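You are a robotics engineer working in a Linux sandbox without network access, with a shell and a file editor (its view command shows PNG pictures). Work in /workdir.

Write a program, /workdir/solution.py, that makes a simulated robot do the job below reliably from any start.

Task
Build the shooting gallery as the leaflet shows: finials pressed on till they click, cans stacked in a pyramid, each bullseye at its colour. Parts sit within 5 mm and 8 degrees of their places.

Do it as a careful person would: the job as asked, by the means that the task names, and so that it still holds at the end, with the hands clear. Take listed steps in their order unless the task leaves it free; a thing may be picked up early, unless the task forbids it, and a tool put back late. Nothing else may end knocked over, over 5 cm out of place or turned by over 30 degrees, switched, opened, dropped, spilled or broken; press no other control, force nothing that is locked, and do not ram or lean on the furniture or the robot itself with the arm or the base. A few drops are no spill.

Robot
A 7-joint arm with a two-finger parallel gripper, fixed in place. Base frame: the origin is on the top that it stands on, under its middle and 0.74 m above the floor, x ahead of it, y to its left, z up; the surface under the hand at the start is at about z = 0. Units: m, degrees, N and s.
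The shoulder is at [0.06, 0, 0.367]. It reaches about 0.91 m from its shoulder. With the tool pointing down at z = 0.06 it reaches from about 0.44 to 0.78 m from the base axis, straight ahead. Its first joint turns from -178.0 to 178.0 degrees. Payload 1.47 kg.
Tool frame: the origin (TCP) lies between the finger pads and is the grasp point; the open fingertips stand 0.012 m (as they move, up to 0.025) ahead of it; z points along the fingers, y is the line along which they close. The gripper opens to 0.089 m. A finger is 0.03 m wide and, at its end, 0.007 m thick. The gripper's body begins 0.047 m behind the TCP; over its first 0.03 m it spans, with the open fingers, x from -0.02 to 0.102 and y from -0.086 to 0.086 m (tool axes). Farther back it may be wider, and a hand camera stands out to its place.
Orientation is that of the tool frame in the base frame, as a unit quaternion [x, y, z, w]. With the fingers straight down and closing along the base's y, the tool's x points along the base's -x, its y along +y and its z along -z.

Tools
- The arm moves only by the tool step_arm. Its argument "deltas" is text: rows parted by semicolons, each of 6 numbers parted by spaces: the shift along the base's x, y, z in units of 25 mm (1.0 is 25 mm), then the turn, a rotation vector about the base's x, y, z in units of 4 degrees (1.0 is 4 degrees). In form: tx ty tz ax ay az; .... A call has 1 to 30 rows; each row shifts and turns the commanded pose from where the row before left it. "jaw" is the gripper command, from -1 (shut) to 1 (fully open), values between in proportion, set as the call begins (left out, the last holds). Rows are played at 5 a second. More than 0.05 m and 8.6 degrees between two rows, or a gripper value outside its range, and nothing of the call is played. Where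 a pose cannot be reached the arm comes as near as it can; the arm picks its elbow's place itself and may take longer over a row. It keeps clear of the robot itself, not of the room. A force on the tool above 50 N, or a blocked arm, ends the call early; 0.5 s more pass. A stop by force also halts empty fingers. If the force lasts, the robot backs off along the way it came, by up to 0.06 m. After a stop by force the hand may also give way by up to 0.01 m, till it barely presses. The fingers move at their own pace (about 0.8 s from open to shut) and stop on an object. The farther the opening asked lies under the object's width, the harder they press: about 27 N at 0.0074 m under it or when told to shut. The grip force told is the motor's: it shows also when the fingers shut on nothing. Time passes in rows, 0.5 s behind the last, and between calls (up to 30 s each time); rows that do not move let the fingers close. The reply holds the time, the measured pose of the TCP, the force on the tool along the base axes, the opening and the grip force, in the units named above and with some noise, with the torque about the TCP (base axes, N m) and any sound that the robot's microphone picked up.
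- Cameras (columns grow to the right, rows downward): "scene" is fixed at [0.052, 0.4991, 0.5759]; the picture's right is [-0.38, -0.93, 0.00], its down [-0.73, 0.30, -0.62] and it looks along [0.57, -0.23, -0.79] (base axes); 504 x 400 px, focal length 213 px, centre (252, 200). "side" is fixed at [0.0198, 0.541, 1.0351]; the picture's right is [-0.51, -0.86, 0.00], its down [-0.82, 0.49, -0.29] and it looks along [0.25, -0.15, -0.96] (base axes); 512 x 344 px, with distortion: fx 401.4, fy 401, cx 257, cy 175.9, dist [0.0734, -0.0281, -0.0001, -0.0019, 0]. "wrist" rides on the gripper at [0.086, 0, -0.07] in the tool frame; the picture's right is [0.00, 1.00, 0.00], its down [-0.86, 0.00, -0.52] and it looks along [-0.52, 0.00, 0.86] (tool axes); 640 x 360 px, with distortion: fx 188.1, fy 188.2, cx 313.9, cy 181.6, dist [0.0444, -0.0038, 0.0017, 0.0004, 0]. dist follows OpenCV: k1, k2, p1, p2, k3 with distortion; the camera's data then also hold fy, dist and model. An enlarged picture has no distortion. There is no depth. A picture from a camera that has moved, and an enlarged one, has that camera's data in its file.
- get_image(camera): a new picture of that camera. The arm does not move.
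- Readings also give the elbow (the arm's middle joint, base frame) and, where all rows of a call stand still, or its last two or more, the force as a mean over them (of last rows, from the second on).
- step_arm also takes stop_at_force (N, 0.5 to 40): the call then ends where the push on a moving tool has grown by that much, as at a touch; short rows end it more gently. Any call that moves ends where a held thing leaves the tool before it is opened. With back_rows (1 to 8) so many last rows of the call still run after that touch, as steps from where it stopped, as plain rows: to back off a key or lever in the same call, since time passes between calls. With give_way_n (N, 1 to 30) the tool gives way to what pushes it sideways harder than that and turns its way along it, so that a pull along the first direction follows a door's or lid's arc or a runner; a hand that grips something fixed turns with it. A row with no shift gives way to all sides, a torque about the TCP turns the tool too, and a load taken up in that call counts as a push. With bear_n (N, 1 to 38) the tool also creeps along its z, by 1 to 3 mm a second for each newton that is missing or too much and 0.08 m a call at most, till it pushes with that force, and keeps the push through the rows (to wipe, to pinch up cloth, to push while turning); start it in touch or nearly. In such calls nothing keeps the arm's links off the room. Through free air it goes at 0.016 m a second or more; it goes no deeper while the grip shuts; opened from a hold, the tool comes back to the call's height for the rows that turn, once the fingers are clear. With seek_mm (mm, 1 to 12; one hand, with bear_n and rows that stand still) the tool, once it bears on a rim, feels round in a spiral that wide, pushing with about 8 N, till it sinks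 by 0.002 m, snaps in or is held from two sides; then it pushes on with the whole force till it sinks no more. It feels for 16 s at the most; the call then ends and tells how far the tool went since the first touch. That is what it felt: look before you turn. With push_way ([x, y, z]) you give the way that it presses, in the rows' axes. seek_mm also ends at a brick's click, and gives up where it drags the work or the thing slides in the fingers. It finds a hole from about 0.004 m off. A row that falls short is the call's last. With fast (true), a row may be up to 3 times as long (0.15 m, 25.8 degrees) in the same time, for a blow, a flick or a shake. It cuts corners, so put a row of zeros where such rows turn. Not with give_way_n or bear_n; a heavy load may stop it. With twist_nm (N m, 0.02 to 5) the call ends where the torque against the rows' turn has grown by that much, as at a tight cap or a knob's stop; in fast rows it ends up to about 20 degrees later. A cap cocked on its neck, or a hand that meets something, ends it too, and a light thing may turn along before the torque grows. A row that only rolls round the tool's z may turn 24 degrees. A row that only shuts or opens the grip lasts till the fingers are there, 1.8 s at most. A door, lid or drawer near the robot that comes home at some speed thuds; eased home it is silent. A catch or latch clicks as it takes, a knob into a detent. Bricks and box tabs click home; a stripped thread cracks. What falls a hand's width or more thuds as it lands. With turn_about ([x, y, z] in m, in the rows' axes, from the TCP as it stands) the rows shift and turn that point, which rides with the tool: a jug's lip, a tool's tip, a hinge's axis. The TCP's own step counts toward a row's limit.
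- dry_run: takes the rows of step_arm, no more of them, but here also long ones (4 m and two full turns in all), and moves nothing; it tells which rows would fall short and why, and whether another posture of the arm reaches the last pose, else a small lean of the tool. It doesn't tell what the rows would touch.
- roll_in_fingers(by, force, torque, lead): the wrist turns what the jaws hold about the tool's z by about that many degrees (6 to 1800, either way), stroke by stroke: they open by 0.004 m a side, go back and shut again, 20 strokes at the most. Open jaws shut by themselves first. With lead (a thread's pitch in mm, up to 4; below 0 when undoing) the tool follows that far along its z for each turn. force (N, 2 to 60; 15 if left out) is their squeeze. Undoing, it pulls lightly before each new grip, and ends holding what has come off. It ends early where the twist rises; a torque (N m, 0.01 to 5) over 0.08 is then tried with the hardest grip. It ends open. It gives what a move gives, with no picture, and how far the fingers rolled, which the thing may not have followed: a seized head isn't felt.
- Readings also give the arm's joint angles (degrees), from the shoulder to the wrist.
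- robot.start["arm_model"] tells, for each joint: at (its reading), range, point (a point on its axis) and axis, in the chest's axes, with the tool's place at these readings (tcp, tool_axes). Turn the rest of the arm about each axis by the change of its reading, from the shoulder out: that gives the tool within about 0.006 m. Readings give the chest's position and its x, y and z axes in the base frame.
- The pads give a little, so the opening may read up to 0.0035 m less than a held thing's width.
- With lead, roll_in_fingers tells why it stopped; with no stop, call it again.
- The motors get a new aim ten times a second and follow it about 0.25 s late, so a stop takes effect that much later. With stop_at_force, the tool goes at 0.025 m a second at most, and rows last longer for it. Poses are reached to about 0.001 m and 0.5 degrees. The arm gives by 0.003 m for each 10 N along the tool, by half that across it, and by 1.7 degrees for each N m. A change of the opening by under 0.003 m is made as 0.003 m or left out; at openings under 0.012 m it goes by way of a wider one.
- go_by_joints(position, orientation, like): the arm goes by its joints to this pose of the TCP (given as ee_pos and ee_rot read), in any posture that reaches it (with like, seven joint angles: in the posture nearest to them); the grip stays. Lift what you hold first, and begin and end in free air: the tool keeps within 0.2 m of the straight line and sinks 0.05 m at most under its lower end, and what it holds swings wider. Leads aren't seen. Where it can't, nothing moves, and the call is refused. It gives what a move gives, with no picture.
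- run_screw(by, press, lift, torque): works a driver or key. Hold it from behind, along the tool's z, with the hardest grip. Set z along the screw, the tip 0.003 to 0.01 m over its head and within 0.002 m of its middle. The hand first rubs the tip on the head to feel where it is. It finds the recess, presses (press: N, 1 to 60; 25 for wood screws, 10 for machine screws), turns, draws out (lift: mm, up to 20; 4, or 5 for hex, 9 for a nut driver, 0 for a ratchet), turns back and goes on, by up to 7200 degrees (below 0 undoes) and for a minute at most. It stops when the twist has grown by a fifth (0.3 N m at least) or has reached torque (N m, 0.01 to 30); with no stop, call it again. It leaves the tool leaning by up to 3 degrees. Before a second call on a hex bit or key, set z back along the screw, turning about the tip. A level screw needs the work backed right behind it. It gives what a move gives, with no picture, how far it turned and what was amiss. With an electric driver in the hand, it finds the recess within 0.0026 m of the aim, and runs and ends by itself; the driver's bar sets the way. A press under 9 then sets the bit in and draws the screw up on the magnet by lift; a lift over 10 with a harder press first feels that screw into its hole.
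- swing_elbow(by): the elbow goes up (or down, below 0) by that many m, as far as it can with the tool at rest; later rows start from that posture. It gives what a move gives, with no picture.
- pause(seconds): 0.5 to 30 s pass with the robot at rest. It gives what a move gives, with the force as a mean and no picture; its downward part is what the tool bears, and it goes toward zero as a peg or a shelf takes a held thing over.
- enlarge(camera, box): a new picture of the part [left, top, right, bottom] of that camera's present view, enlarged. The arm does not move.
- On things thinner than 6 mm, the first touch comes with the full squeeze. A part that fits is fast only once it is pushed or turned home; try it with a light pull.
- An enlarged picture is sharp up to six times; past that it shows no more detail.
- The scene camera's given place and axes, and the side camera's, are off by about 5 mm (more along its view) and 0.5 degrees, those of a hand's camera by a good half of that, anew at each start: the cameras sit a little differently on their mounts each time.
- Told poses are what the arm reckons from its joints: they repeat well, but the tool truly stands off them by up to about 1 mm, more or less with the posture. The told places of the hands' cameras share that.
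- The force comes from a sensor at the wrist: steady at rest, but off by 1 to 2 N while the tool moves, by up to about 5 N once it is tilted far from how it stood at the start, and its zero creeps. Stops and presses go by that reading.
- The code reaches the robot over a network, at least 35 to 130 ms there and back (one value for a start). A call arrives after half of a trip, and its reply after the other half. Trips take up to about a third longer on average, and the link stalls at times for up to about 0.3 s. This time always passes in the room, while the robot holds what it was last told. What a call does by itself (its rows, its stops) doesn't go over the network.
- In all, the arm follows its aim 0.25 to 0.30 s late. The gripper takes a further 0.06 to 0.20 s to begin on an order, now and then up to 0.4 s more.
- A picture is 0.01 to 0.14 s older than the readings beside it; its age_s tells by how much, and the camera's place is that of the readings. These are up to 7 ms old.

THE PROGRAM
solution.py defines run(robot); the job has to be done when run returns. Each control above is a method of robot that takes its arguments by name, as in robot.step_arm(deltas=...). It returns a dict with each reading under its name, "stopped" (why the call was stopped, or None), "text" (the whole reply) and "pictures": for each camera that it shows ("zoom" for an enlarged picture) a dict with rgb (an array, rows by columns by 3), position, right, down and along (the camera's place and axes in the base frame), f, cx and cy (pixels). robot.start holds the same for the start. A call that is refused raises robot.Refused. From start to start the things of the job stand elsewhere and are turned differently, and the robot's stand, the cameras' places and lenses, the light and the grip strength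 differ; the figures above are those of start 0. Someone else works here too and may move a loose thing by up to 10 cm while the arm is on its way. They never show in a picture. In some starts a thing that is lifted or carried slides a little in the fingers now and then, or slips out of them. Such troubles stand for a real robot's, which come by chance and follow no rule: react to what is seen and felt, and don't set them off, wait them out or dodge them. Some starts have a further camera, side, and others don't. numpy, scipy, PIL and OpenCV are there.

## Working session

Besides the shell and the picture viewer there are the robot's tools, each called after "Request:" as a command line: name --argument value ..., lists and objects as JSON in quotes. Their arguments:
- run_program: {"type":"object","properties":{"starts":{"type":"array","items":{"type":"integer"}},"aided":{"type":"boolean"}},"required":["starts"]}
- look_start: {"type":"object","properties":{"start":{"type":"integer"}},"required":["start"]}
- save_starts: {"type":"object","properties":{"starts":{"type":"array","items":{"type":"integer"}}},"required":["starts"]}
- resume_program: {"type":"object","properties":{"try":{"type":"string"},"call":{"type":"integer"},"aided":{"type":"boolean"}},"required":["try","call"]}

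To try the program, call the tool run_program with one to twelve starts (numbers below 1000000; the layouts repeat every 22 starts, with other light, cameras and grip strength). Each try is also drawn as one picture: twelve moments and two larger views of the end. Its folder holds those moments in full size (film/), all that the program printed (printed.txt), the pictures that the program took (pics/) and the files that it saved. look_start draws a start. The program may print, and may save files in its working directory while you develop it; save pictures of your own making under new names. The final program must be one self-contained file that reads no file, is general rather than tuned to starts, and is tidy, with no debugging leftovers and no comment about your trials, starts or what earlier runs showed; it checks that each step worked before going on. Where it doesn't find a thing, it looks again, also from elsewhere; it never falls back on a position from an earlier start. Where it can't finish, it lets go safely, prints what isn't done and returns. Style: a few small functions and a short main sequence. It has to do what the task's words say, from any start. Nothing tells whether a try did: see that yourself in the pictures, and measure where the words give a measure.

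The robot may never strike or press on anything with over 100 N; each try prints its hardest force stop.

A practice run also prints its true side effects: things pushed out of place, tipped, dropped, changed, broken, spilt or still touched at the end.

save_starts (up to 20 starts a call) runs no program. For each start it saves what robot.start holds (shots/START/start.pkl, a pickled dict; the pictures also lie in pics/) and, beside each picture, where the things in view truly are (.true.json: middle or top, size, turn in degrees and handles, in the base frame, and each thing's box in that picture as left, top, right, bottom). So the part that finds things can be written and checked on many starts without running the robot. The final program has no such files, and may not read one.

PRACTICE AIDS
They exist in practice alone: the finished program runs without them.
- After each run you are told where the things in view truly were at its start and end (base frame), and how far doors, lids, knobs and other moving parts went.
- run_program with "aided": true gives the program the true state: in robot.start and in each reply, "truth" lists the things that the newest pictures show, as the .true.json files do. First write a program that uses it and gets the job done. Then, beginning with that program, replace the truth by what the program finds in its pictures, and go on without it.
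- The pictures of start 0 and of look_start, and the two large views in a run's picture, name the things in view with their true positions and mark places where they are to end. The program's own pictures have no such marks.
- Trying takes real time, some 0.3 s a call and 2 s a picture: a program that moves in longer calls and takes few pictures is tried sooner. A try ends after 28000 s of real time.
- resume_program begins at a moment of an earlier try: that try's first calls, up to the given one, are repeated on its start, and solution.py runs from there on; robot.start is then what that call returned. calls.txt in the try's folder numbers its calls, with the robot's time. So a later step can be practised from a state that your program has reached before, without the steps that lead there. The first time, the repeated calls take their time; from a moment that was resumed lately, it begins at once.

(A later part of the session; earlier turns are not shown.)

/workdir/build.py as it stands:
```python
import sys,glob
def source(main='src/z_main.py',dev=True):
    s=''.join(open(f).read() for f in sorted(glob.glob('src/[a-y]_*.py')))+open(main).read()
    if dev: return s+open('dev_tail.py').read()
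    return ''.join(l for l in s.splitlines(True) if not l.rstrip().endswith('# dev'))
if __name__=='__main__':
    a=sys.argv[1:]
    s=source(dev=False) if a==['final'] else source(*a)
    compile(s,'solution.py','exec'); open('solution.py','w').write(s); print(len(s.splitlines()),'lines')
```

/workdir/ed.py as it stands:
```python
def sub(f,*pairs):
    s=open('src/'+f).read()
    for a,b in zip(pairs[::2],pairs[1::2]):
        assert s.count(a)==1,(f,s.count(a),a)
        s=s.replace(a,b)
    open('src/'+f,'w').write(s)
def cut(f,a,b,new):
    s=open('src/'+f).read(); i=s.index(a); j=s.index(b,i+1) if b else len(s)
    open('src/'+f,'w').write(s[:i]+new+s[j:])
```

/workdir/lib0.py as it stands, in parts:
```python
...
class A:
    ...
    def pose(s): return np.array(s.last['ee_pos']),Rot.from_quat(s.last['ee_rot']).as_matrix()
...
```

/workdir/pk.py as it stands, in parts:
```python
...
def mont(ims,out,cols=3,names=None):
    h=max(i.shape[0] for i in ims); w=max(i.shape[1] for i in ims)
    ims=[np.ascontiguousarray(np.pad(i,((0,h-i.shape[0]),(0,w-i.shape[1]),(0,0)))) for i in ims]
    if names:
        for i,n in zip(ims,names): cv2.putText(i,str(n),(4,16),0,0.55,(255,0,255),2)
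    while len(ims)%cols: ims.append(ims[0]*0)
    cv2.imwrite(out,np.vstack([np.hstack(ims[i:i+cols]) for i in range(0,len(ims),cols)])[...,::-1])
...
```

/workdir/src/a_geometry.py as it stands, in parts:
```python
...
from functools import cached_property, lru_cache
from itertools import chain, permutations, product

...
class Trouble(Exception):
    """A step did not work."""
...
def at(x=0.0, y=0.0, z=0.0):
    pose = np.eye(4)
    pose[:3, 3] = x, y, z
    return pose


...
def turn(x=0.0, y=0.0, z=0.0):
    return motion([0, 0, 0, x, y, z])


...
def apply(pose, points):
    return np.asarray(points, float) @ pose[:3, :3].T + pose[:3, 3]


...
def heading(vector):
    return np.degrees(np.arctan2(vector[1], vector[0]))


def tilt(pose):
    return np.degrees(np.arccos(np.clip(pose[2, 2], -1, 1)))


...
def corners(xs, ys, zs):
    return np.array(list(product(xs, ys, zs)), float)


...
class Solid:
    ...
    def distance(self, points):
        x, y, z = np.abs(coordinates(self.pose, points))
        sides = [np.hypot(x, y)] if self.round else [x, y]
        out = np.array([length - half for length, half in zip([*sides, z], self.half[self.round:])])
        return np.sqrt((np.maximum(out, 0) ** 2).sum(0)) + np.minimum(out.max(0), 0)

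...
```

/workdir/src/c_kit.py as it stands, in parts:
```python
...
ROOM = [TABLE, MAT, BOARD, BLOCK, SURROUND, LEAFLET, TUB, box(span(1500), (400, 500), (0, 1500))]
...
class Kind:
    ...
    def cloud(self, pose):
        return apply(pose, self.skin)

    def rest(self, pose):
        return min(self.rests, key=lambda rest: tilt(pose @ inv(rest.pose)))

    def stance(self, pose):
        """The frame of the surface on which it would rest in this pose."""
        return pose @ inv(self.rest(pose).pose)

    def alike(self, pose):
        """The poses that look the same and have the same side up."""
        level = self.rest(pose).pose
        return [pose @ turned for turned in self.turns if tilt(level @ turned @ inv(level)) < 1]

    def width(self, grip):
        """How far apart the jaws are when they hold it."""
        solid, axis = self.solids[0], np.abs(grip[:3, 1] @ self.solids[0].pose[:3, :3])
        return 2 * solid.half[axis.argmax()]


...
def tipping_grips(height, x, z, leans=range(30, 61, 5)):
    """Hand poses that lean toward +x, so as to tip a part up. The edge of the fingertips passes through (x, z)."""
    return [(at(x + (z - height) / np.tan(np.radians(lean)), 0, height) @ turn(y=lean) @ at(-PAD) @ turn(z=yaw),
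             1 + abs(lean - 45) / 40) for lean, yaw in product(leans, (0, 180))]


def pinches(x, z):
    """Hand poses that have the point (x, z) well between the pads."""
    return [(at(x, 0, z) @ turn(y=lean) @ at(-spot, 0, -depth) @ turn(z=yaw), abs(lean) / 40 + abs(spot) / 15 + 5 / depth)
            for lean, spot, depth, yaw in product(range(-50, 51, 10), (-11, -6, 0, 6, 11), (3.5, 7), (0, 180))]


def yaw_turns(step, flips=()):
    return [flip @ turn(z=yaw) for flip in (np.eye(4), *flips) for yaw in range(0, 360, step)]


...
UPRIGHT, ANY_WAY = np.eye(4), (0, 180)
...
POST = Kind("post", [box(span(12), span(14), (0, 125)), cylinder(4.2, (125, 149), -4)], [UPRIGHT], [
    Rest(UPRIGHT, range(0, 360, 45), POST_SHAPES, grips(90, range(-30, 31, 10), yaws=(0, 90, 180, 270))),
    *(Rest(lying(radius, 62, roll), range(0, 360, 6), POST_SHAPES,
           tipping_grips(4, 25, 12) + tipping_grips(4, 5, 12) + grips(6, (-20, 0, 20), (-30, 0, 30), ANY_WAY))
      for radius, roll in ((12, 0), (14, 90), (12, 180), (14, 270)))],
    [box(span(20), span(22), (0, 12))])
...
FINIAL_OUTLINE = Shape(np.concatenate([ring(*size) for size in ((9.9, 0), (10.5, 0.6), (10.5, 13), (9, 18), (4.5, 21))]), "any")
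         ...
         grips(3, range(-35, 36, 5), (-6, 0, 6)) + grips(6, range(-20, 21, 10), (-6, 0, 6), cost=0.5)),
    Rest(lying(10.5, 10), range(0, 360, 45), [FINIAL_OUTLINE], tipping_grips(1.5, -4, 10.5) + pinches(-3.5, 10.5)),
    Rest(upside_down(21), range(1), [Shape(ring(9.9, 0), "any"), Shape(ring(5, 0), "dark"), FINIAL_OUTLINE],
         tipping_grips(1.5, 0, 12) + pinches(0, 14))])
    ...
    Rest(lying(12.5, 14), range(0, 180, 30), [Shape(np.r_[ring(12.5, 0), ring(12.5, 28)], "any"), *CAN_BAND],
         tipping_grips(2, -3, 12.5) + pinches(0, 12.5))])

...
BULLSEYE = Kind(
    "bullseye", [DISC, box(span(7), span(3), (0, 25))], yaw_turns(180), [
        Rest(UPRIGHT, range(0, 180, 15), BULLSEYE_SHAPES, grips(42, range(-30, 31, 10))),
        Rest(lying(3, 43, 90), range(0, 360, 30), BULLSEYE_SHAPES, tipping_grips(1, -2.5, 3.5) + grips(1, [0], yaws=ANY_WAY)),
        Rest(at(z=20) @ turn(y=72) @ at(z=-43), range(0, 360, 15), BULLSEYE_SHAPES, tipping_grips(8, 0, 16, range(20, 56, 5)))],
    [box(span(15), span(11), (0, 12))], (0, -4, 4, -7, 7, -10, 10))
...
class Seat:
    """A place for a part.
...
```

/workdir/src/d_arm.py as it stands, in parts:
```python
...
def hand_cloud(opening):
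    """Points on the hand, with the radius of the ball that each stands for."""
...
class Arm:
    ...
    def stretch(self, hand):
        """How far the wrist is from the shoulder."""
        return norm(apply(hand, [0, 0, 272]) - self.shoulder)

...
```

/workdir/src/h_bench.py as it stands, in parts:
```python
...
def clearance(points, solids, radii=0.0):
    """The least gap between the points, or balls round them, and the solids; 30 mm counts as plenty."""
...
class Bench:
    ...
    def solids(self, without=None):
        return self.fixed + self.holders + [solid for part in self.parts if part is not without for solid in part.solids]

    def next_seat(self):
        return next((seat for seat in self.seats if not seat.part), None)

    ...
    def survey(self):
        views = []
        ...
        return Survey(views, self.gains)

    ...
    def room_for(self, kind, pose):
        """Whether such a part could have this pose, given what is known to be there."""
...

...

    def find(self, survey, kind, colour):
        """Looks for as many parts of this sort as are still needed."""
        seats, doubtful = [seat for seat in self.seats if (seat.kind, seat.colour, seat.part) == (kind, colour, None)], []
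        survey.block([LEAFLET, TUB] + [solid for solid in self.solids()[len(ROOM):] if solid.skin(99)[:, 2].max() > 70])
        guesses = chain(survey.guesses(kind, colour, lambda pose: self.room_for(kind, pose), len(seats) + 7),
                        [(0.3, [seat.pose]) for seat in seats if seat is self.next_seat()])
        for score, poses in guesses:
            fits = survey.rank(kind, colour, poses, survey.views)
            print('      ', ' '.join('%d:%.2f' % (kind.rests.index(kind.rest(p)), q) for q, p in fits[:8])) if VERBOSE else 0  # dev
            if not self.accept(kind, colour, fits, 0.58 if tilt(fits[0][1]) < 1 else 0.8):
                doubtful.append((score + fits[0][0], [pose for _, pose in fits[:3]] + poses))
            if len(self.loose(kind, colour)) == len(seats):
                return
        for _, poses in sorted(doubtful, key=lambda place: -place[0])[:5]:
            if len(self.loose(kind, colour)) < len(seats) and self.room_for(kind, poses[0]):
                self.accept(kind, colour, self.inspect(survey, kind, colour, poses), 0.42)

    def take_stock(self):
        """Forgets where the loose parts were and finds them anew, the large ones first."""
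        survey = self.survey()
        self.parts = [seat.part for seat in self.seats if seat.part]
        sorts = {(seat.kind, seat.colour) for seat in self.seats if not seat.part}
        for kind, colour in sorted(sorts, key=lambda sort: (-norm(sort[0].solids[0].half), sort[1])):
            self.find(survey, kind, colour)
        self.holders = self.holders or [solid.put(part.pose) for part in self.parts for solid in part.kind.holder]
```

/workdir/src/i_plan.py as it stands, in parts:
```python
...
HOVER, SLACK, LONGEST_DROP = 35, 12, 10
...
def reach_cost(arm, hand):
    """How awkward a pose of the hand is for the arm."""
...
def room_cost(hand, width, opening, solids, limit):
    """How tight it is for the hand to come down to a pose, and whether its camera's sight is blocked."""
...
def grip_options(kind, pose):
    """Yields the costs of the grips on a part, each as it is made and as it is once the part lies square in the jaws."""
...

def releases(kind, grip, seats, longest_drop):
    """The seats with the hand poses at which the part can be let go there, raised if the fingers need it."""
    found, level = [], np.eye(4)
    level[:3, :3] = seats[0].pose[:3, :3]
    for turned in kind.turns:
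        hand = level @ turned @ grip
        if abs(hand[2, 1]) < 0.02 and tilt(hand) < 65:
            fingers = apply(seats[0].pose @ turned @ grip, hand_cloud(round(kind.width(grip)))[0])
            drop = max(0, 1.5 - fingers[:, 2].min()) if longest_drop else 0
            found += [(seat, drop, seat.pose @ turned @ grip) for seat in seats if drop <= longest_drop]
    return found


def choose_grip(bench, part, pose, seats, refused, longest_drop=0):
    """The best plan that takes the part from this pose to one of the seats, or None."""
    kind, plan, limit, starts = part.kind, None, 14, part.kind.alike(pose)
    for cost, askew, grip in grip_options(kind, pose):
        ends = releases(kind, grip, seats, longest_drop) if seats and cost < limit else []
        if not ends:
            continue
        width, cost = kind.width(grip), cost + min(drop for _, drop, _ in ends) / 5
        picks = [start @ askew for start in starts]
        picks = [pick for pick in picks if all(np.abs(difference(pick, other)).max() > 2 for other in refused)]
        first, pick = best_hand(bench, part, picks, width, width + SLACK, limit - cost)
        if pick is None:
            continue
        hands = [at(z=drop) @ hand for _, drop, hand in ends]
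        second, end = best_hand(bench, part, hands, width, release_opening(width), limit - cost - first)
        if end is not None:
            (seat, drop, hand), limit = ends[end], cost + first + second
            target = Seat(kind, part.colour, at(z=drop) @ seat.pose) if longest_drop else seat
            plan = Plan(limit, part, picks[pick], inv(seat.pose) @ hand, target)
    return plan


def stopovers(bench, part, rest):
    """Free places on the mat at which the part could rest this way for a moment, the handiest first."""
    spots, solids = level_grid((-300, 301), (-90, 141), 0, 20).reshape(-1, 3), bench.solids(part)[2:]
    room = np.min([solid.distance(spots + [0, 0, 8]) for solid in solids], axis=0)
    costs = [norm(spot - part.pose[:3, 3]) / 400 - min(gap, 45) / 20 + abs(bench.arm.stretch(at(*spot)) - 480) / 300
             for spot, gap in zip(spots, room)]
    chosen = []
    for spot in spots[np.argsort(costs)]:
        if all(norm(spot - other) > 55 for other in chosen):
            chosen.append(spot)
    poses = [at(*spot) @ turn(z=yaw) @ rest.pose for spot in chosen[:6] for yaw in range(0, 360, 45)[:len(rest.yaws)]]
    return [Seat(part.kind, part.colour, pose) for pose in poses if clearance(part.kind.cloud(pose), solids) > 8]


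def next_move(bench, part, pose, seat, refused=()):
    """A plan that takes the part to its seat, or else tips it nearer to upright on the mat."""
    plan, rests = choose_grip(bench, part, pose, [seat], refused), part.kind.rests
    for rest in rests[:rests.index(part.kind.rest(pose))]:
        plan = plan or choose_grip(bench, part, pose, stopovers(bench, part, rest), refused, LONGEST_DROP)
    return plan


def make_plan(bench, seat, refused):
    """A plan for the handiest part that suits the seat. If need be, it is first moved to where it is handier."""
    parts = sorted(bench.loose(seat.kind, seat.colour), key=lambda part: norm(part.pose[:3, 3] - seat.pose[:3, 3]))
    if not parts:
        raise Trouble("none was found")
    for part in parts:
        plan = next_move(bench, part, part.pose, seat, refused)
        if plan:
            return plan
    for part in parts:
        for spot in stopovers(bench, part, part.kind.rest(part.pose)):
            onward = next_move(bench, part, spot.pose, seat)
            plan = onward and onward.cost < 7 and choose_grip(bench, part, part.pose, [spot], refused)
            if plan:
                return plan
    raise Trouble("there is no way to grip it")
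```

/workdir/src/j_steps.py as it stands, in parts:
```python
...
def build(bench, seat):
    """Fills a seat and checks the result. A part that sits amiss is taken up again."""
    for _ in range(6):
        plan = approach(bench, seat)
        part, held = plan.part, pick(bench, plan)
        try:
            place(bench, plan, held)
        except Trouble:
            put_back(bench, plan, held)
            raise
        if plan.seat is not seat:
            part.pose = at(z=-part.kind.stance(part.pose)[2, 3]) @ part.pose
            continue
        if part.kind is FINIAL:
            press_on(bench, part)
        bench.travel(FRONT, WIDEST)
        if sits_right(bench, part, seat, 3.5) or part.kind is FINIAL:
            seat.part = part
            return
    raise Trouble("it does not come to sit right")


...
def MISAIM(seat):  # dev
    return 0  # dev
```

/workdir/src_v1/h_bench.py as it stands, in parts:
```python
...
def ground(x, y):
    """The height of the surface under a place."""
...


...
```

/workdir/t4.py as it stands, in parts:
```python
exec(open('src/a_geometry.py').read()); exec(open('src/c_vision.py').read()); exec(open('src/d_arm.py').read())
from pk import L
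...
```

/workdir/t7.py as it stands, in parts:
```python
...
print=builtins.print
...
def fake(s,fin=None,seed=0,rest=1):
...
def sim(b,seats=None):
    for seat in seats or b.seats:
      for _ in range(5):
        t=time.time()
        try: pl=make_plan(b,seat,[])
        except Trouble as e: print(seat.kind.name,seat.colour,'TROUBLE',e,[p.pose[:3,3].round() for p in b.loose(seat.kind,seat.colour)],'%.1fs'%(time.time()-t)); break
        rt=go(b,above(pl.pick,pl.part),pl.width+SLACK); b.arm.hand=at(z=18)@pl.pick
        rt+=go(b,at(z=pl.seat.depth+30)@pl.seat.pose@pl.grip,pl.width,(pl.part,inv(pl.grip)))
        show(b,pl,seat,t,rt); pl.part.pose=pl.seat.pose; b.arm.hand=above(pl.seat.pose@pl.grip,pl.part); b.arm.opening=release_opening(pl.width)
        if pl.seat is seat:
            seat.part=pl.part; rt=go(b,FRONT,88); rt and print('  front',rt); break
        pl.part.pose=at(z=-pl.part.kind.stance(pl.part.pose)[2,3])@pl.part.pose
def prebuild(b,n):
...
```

View /workdir/v/a.png

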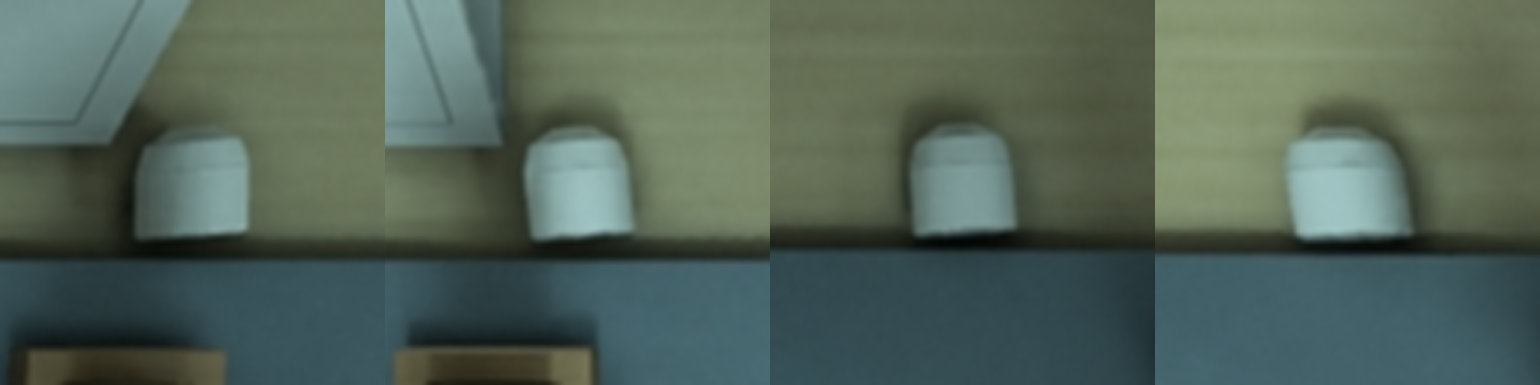

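```bash
cd /workdir; cat > t.py <<'EOF'
from ed import *
cut('c_kit.py','def pinches(','def yaw_turns(','''def pinches(x, z, yaw=0, depths=(3.5, 7), cost=0.0):
    """Hand poses that have the point (x, z) between the pads, so far from their tips."""
    return [(at(x, 0, z) @ turn(z=yaw) @ turn(y=lean) @ at(-spot, 0, -depth) @ turn(z=flip),
             cost + abs(lean) / 40 + abs(spot) / 15 + 2 - depth / 5)
            for lean, spot, depth, flip in product(range(-50, 51, 10), (-11, -6, 0, 6, 11), depths, ANY_WAY)]


''')
sub('c_kit.py','''[FINIAL_OUTLINE], tipping_grips(1.5, -4, 10.5) + pinches(-3.5, 10.5)),''','''[FINIAL_OUTLINE],
         tipping_grips(1.5, -4, 10.5) + pinches(-3.5, 10.5) + pinches(0.5, 10.5, 90, (-1.5, 4), 1)),''',
'''tipping_grips(2, -3, 12.5) + pinches(0, 12.5))])''','''tipping_grips(2, -3, 12.5) + pinches(0, 12.5) + pinches(0, 12.5, 90, (-4, 4), 1))])''')
cut('i_plan.py','''    for part in parts:
        for spot in stopovers''','''    raise Trouble("there is no way to grip it")''','''    for part in parts:
        spots = stopovers(bench, part, part.kind.rest(part.pose))
        handy = (spot for spot in spots if (onward := next_move(bench, part, spot.pose, seat)) and onward.cost < 7)
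        plan = choose_grip(bench, part, part.pose, list(islice(handy, 8)), refused)
        if plan:
            return plan
''')
sub('a_geometry.py','import chain, perm','import chain, islice, perm')
EOF
python3 t.py; cat > t13.py <<'EOF'
from t7 import *
for s,fin in [(8,[(226,189,94),(-276,189,94)]),(4,[(-346,239,-76)]),(5,[(305,238,-9)]),(9,[(-263,236,-157)]),(13,[(-350,213,-171)])]:
    b=fake(s,fin); print('start',s); prebuild(b,6); sim(b,b.seats[6:6+len(fin)])
EOF
time python3 t13.py
```

```text
start 8
finial white r 1 c5.9 | pick [225. 196.   4.] yaw 94 tilt 40 st 324 gap 3.1 | place [280. 120.  10.] yaw 90 tilt 40 gap 24.9 45.6s 
finial white r 1 c3.7 | pick [280. 126.  10.] yaw 90 tilt 35 st 546 gap 20.0 | place [-20. 130.   8.] yaw -160 tilt 55 gap 9.0 1.1s 
finial white r 0 c0.8 | pick [-25. 134.   7.] yaw 140 tilt 15 st 610 gap 12.5 | place seat yaw 150 tilt 15 gap 5.7 1.1s 
finial white TROUBLE there is no way to grip it [array([-275.,  179.,   -1.])] 21.3s
start 4
finial white r 1 c4.4 | pick [-348.  245.    3.] yaw 104 tilt 55 st 711 gap 7.2 | place [ 20. 130.   7.] yaw 160 tilt 35 gap 17.0 0.6s 
finial white r 0 c0.8 | pick [ 15. 134.   7.] yaw 140 tilt 15 st 566 gap 12.5 | place seat yaw 150 tilt 15 gap 5.7 1.0s 
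start 5
finial white r 1 c3.0 | pick [306. 239.  -4.] yaw 81 tilt 20 st 687 gap 12.5 | place [280. 140.  10.] yaw 0 tilt 10 gap 13.2 22.1s 
finial white r 1 c3.5 | pick [280. 136.  12.] yaw 90 tilt 45 st 594 gap 7.2 | place [-20. 130.   8.] yaw 20 tilt 45 gap 9.9 0.9s 
finial white r 0 c0.9 | pick [-15. 134.   7.] yaw 40 tilt 15 st 527 gap 12.5 | place seat yaw 130 tilt 15 gap 5.8 1.2s 
start 9
finial white r 1 c3.4 | pick [-258.  238.    1.] yaw 23 tilt 45 st 471 gap 27.3 | place [-280.  130.    8.] yaw 130 tilt 45 gap 17.1 1.0s 
finial white r 0 c0.8 | pick [-280.  130.    6.] yaw 90 tilt 0 st 383 gap 15.6 | place seat yaw 70 tilt 0 gap 6.1 0.7s 
start 13
finial white r 1 c4.8 | pick [-352.  220.    0.] yaw 99 tilt 40 st 710 gap 29.4 | place [-280.  140.   10.] yaw 180 tilt 20 gap 22.5 22.4s 
finial white r 1 c4.2 | pick [-280.  132.    9.] yaw -90 tilt 30 st 642 gap 14.3 | place [-280.  130.    7.] yaw -170 tilt 60 gap 11.3 0.8s 
finial white r 0 c1.1 | pick [-275.  126.    6.] yaw 140 tilt 10 st 654 gap 16.9 | place seat yaw 60 tilt 10 gap 4.9 0.8s 
real	2m1.136s
user	2m0.294s
sys	0m0.065s
```

```bash
cd /workdir; cat > t.py <<'EOF'
from t7 import *
b=fake(8,[(-276,189,94)]); prebuild(b,6); part=b.parts[-1]; kind=part.kind
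out=[]
for cost,askew,grip in grip_options(kind,part.pose):
    w=kind.width(grip); h=part.pose@askew; rc=reach_cost(b.arm,h)
    if rc<20:
        fl=[round(float(clearance(apply(h,p),ROOM[:4],r)),1) for p,r in (hand_cloud(round(w)),hand_cloud(round(w+SLACK)))]
        out.append((round(cost,1),round(rc,1),round(room_cost(h,w,w+SLACK,b.solids(part)[4:],20),1),fl,round(heading(h[:,0])),round(tilt(h)),h[:3,3].round(),round(b.arm.stretch(h))))
for o in sorted(out,key=lambda o:-min(o[3]))[:25]: print(o)
EOF
python3 t.py
```

```text
(2.8, np.float64(0.5), np.float64(0.0), [3.3, 2.7], 94, 30, array([-277.,  197.,    2.]), 701)
(2.8, np.float64(1.1), np.float64(0.4), [3.3, 2.7], -86, 30, array([-277.,  197.,    2.]), 701)
(3.0, np.float64(0.3), np.float64(0.0), [2.5, 2.8], 94, 40, array([-277.,  196.,    4.]), 687)
(3.0, np.float64(0.8), inf, [2.5, 2.8], -86, 40, array([-277.,  196.,    4.]), 687)
(2.1, np.float64(0.6), np.float64(0.0), [2.2, 2.1], 94, 30, array([-277.,  199.,   -1.]), 702)
(2.1, np.float64(1.1), np.float64(0.2), [2.2, 2.1], -86, 30, array([-277.,  199.,   -1.]), 702)
(2.3, np.float64(0.4), np.float64(0.0), [2.2, 1.4], 94, 40, array([-277.,  198.,    1.]), 688)
(2.3, np.float64(0.9), inf, [2.2, 1.4], -86, 40, array([-277.,  198.,    1.]), 688)
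(2.6, np.float64(0.5), np.float64(0.3), [2.2, 1.4], 94, 50, array([-277.,  198.,    3.]), 681)
(3.3, np.float64(0.5), np.float64(1.1), [1.0, 1.3], 94, 50, array([-276.,  195.,    6.]), 679)
(4.5, np.float64(0.7), inf, [-0.6, -0.3], -176, 20, array([-286.,  189.,    5.]), 707)
(4.5, np.float64(1.9), inf, [-0.6, -0.3], 4, 20, array([-286.,  189.,    5.]), 707)
(1.5, np.float64(2.0), inf, [-0.2, -0.7], 94, 20, array([-276.,  194.,   -5.]), 719)
(1.5, np.float64(2.6), inf, [-0.2, -0.7], -86, 20, array([-276.,  194.,   -5.]), 719)
(2.7, np.float64(0.3), inf, [-0.8, -1.0], 94, 40, array([-276.,  192.,    1.]), 686)
(2.7, np.float64(0.8), inf, [-0.8, -1.0], -86, 40, array([-276.,  192.,    1.]), 686)
(2.2, np.float64(1.8), inf, [-1.4, -1.4], 94, 20, array([-276.,  192.,   -2.]), 718)
(2.2, np.float64(2.4), inf, [-1.4, -1.4], -86, 20, array([-276.,  192.,   -2.]), 718)
(4.8, np.float64(0.2), inf, [-1.5, -1.1], -176, 30, array([-285.,  189.,    6.]), 679)
(4.8, np.float64(1.2), inf, [-1.5, -1.1], 4, 30, array([-285.,  189.,    6.]), 679)
(2.5, np.float64(0.5), inf, [-1.0, -1.6], 94, 30, array([-276.,  192.,   -1.]), 699)
(2.5, np.float64(1.0), inf, [-1.0, -1.6], -86, 30, array([-276.,  192.,   -1.]), 699)
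(1.8, np.float64(0.5), inf, [-1.7, -1.3], 94, 30, array([-276.,  194.,   -4.]), 700)
(1.8, np.float64(1.1), inf, [-1.7, -1.3], -86, 30, array([-276.,  194.,   -4.]), 700)
(2.2, np.float64(0.5), inf, [-1.5, -1.8], 94, 50, array([-276.,  195.,   -0.]), 681)
```

```bash
cd /workdir; cat > t.py <<'EOF'
from ed import *
cut('i_plan.py','''        handy = (spot''','''    raise Trouble("there is no way to grip it")''','''        while plan := choose_grip(bench, part, part.pose, spots, refused):
            onward = next_move(bench, part, plan.seat.pose, seat)
            if onward and onward.cost < 7:
                return plan
            spots.remove(plan.seat)
''')
sub('a_geometry.py','import chain, islice, perm','import chain, perm')
EOF
python3 t.py; cat >> t13.py <<'EOF'
EOF
time python3 t13.py; python3 -m cProfile -s tottime t13.py | grep -A18 tottime
```

```text
start 8
finial white r 1 c5.3 | pick [225. 196.   4.] yaw 94 tilt 40 st 324 gap 3.1 | place [233. -37.  10.] yaw 45 tilt 40 gap 7.9 16.4s 
finial white r 1 c3.3 | pick [236. -34.  12.] yaw 45 tilt 45 st 379 gap 13.9 | place [280. 130.   8.] yaw 60 tilt 45 gap 15.7 1.2s 
finial white r 0 c0.8 | pick [280. 130.   6.] yaw 100 tilt 0 st 389 gap 19.7 | place seat yaw 150 tilt 0 gap 6.1 1.0s 
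finial white TROUBLE there is no way to grip it [array([-275.,  179.,   -1.])] 11.1s
start 4
finial white r 1 c4.4 | pick [-348.  245.    3.] yaw 104 tilt 55 st 711 gap 7.2 | place [ 20. 130.   7.] yaw 160 tilt 35 gap 17.0 0.7s 
finial white r 0 c0.8 | pick [ 15. 134.   7.] yaw 140 tilt 15 st 566 gap 12.5 | place seat yaw 150 tilt 15 gap 5.7 1.1s 
start 5
finial white r 1 c3.0 | pick [306. 239.  -4.] yaw 81 tilt 20 st 687 gap 12.5 | place [280. 140.  10.] yaw 0 tilt 10 gap 13.2 5.4s 
finial white r 1 c3.5 | pick [280. 136.  12.] yaw 90 tilt 45 st 594 gap 7.2 | place [-20. 130.   8.] yaw 20 tilt 45 gap 9.9 1.0s 
finial white r 0 c0.9 | pick [-15. 134.   7.] yaw 40 tilt 15 st 527 gap 12.5 | place seat yaw 130 tilt 15 gap 5.8 1.2s 
start 9
finial white r 1 c3.4 | pick [-258.  238.    1.] yaw 23 tilt 45 st 471 gap 27.3 | place [-280.  130.    8.] yaw 130 tilt 45 gap 17.1 1.1s 
finial white r 0 c0.8 | pick [-280.  130.    6.] yaw 90 tilt 0 st 383 gap 15.6 | place seat yaw 70 tilt 0 gap 6.1 0.7s 
start 13
finial white r 1 c4.8 | pick [-352.  220.    0.] yaw 99 tilt 40 st 710 gap 29.4 | place [-280.  140.   10.] yaw 180 tilt 20 gap 22.5 8.4s 
finial white r 1 c4.2 | pick [-280.  132.    9.] yaw -90 tilt 30 st 642 gap 14.3 | place [-280.  130.    7.] yaw -170 tilt 60 gap 11.3 1.0s 
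finial white r 0 c1.1 | pick [-275.  126.    6.] yaw 140 tilt 10 st 654 gap 16.9 | place seat yaw 60 tilt 10 gap 4.9 0.9s 
   ncalls  tottime  percall  cumtime  percall filename:lineno(function)
    66768   16.515    0.000   31.813    0.000 <string>:1193(releases)
   925285    7.127    0.000    7.388    0.000 <string>:61(apply)
   905231    6.632    0.000    6.632    0.000 {method 'reduce' of 'numpy.ufunc' objects}
   169654    3.445    0.000    6.393    0.000 <string>:102(distance)
  1226215    2.936    0.000    8.069    0.000 <string>:75(tilt)
  1227351    2.324    0.000    2.324    0.000 _methods.py:98(_clip)
    77271    2.283    0.000   15.847    0.000 <string>:979(clearance)
   456721    2.192    0.000    4.895    0.000 _linalg.py:557(inv)
   169654    1.664    0.000    1.807    0.000 <string>:65(coordinates)
   485343    1.283    0.000    1.515    0.000 <string>:440(width)
   608242    1.185    0.000    2.093    0.000 _linalg.py:2623(norm)
  1227351    1.012    0.000    5.000    0.000 fromnumeric.py:2241(clip)
   592544    1.012    0.000    1.368    0.000 _twodim_base_impl.py:176(eye)
   331906    0.999    0.000    0.999    0.000 {built-in method numpy.array}
  1227351    0.932    0.000    3.257    0.000 {method 'clip' of 'numpy.generic' objects}
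   518131    0.868    0.000    0.958    0.000 <string>:99(put)
    73560    0.851    0.000    5.813    0.000 <string>:1182(grip_options)
      166    0.813    0.005   64.724    0.390 <string>:1206(choose_grip)
real	0m51.626s
user	0m51.347s
sys	0m0.060s
```

```bash
cd /workdir; cat > t.py <<'EOF'
from t7 import *
b=fake(8,[(-276,189,94)]); prebuild(b,6); part=b.parts[-1]; kind=part.kind
spots=stopovers(b,part,kind.rest(part.pose)); print(len(spots),{tuple(kind.stance(s.pose)[:3,3].round().tolist()) for s in spots})
pl=choose_grip(b,part,part.pose,spots,[]); print(pl and pl.cost)
for s in spots[:16]:
    o=next_move(b,part,s.pose,b.seats[6]); print(s.pose[:3,3].round(),o and round(o.cost,1))
print(kind.alike(part.pose), part.pose)
EOF
python3 t.py
```

```text
48 {(-140.0, 130.0, 0.0), (20.0, 130.0, 0.0), (-240.0, -10.0, 0.0), (-300.0, -10.0, 0.0), (-40.0, 130.0, 0.0), (-280.0, 130.0, 0.0)}
2.716672956565309
[-290.  130.   10.] 3.5
[-287.  123.   10.] None
[-280.  120.   10.] None
[-273.  123.   10.] None
[-270.  130.   10.] None
[-273.  137.   10.] None
[-280.  140.   10.] 4.1
[-287.  137.   10.] None
[-50. 130.  10.] None
[-47. 123.  10.] None
[-40. 120.  10.] None
[-33. 123.  10.] None
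[-30. 130.  10.] None
[-33. 137.  10.] None
[-40. 140.  10.] None
[-47. 137.  10.] None
[array([[  -0.  ,   -1.  ,   -0.07, -275.3 ],
       [   0.  ,   -0.07,    1.  ,  179.02],
       [  -1.  ,    0.  ,    0.  ,   -0.5 ],
       [   0.  ,    0.  ,    0.  ,    1.  ]])] [[  -0.     -1.     -0.07 -275.3 ]
 [   0.     -0.07    1.    179.02]
 [  -1.      0.      0.     -0.5 ]
 [   0.      0.      0.      1.  ]]
```

```bash
cd /workdir; cat > t.py <<'EOF'
from ed import *
cut('i_plan.py','def stopovers(','def next_move(','''def stopovers(bench, part, rest):
    """Free places, on the mat or in front of it, at which the part could rest this way for a moment."""
    spots = corners(range(-300, 301, 20), [-200, *range(-90, 141, 20)], [0])
    spots[:, 2], solids, chosen = ground(spots), bench.solids(part)[2:], []
    room = np.min([solid.distance(spots + [0, 0, 8]) for solid in solids], axis=0)
    costs = [norm(spot - part.pose[:3, 3]) / 500 - min(gap, 45) / 20 + abs(bench.arm.stretch(at(*spot)) - 480) / 300
             for spot, gap in zip(spots, room)]
    for spot in spots[np.argsort(costs)]:
        if all(norm(spot - other) > 70 for other in chosen):
            chosen.append(spot)
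    poses = [at(*spot) @ turn(z=yaw) @ rest.pose for spot in chosen[:6] for yaw in range(0, 360, 45)[:len(rest.yaws)]]
    return [Seat(part.kind, part.colour, pose) for pose in poses if clearance(part.kind.cloud(pose), solids) > 8]


''')
cut('i_plan.py','def releases(','def choose_grip(','''def releases(kind, grip, seats, longest_drop):
    """The seats with the hand poses at which the part can be let go there, raised if the fingers need it."""
    hands = seats[0].pose @ np.array(kind.turns) @ grip
    found, floor = [], ground(seats[0].pose[:3, 3])
    for number in np.flatnonzero((np.abs(hands[:, 2, 1]) < 0.02) & (hands[:, 2, 2] > 0.42)):
        fingers = apply(hands[number], hand_cloud(round(kind.width(grip)))[0])
        drop = max(0, floor + 1.5 - fingers[:, 2].min()) if longest_drop else 0
        found += [(seat, drop, seat.pose @ kind.turns[number] @ grip) for seat in seats if drop <= longest_drop]
    return found


''')
sub('i_plan.py','tips it nearer to upright on the mat.','tips it nearer to upright at a stopover.')
sub('j_steps.py','''            part.pose = at(z=-part.kind.stance(part.pose)[2, 3]) @ part.pose
''','''            part.pose = at(z=ground(part.pose[:3, 3]) - part.kind.stance(part.pose)[2, 3]) @ part.pose
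''')
sub('h_bench.py','def find(self, survey, kind, colour):','def find(self, survey, kind, colour, earlier):',
'''                        [(0.3, [seat.pose]) for seat in seats if seat is self.next_seat()])''',
'''                        ((0.3, [thing.pose]) for thing in [*earlier, self.next_seat()]
                         if (thing.kind, thing.colour) == (kind, colour) and self.room_for(kind, thing.pose)))''',
'''        survey = self.survey()
''','''        survey, earlier = self.survey(), self.parts
''','self.find(survey, kind, colour)','self.find(survey, kind, colour, earlier)')
s=open('t7.py').read().replace("at(z=-pl.part.kind.stance","at(z=ground(pl.part.pose[:3,3])-pl.part.kind.stance"); open('t7.py','w').write(s)
EOF
python3 t.py; time python3 t13.py; python3 - <<'EOF'
import cv2,glob
from pk import mont
fs=[glob.glob(f'shots/{s}/pics/*scene*.png')[0] for s in range(20)]
mont([cv2.resize(cv2.imread(f)[...,::-1],(380,300)) for f in fs],'v/a.png',5,[str(s) for s in range(20)])
EOF
```

```text
start 8
finial white r 1 c2.7 | pick [-277.  199.   -1.] yaw 94 tilt 30 st 702 gap 20.8 | place [-190. -200.   -0.] yaw 180 tilt 30 gap 30 1.0s 
finial white r 1 c3.8 | pick [-198. -200.   -2.] yaw 180 tilt 30 st 699 gap 30 | place [-280. -200.   -4.] yaw 180 tilt 60 gap 30 0.3s 
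finial white r 0 c0.8 | pick [-280. -200.   -5.] yaw 180 tilt 0 st 640 gap 30 | place seat yaw 150 tilt 0 gap 6.1 0.6s 
finial white r 1 c4.6 | pick [225. 196.   4.] yaw 94 tilt 40 st 324 gap 3.1 | place [-110. -200.   -0.] yaw 180 tilt 40 gap 30 1.4s 
finial white r 1 c3.2 | pick [-114. -200.    1.] yaw 180 tilt 45 st 680 gap 30 | place [-280. -200.   -3.] yaw 180 tilt 45 gap 30 0.4s 
finial white r 0 c0.8 | pick [-280. -200.   -5.] yaw 180 tilt 0 st 640 gap 30 | place seat yaw 130 tilt 0 gap 6.1 0.6s 
start 4
finial white r 1 c4.4 | pick [-348.  245.    3.] yaw 104 tilt 55 st 711 gap 7.2 | place [-140. -200.   -4.] yaw 180 tilt 35 gap 30 0.5s 
finial white r 0 c0.8 | pick [-140. -200.   -5.] yaw 180 tilt 0 st 485 gap 30 | place seat yaw 150 tilt 0 gap 6.1 0.6s 
start 5
finial white r 1 c2.9 | pick [306. 239.  -4.] yaw 81 tilt 20 st 687 gap 12.5 | place [ 280. -190.   -0.] yaw 0 tilt 0 gap 30 1.2s 
finial white r 1 c3.3 | pick [ 280. -194.    1.] yaw -90 tilt 45 st 584 gap 30 | place [ 300. -200.   -3.] yaw 0 tilt 45 gap 30 0.8s 
finial white r 0 c0.8 | pick [ 300. -200.   -5.] yaw 0 tilt 0 st 572 gap 30 | place seat yaw 70 tilt 0 gap 6.1 0.6s 
start 9
finial white r 1 c3.3 | pick [-258.  238.    1.] yaw 23 tilt 45 st 471 gap 27.3 | place [ 120. -200.   -3.] yaw 10 tilt 45 gap 30 1.0s 
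finial white r 0 c0.8 | pick [ 120. -200.   -5.] yaw 10 tilt 0 st 396 gap 30 | place seat yaw 70 tilt 0 gap 6.1 0.6s 
start 13
finial white r 1 c4.7 | pick [-352.  220.    0.] yaw 99 tilt 40 st 710 gap 29.4 | place [-260. -190.   -0.] yaw 180 tilt 0 gap 30 1.6s 
finial white r 1 c3.3 | pick [-260. -194.    1.] yaw -90 tilt 45 st 577 gap 30 | place [-260. -200.   -3.] yaw 170 tilt 45 gap 30 0.8s 
finial white r 0 c0.8 | pick [-260. -200.   -5.] yaw 170 tilt 0 st 559 gap 30 | place seat yaw 140 tilt 0 gap 6.1 0.6s 
real	0m13.109s
user	0m13.235s
sys	0m0.048s
```

View /workdir/v/a.png

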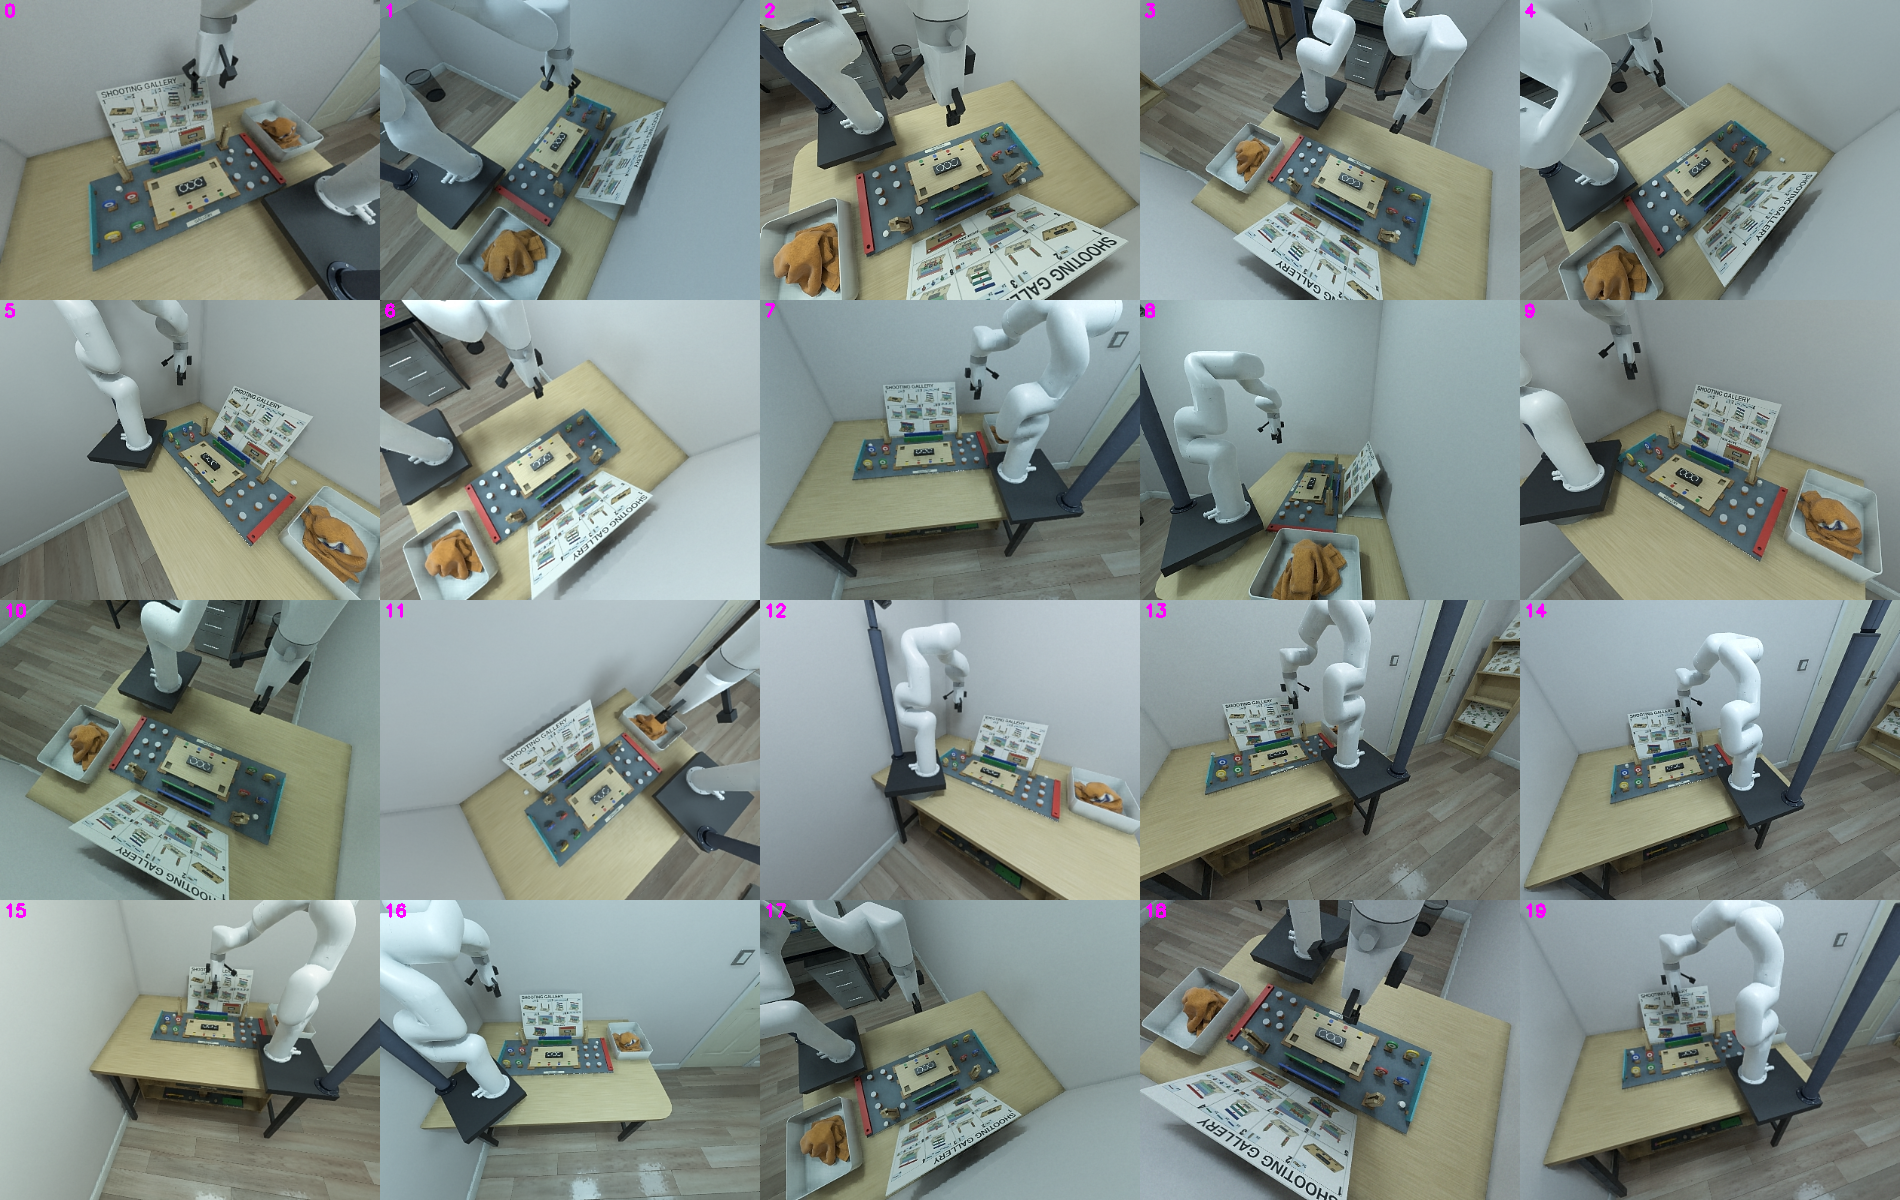

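```bash
cd /workdir; cat > t.py <<'EOF'
from ed import *
sub('i_plan.py','[-200, *range','[-175, *range',
'''    return [Seat(part.kind, part.colour, pose) for pose in poses if clearance(part.kind.cloud(pose), solids) > 8]''',
'''    return [Seat(part.kind, part.colour, pose) for pose, cloud in zip(poses, map(part.kind.cloud, poses))
            if clearance(cloud, solids) > 8 and np.ptp(ground(cloud)) == 0]''')
sub('j_steps.py','''    return 0  # dev''','''    return np.array({-120: (1.3, 0), 120: (0, -1.8), -90: (1.3, 1.3), -30: (0, 1.8), 30: (-1.8, 0)}.get(seat.pose[0, 3], 0)) * (seat.kind in (POST, BULLSEYE)) * (seat.depth > 0)  # dev''')
EOF
python3 t.py; python3 t13.py | grep -c TROUBLE; python3 build.py
```

```text
0
1538 lines
```

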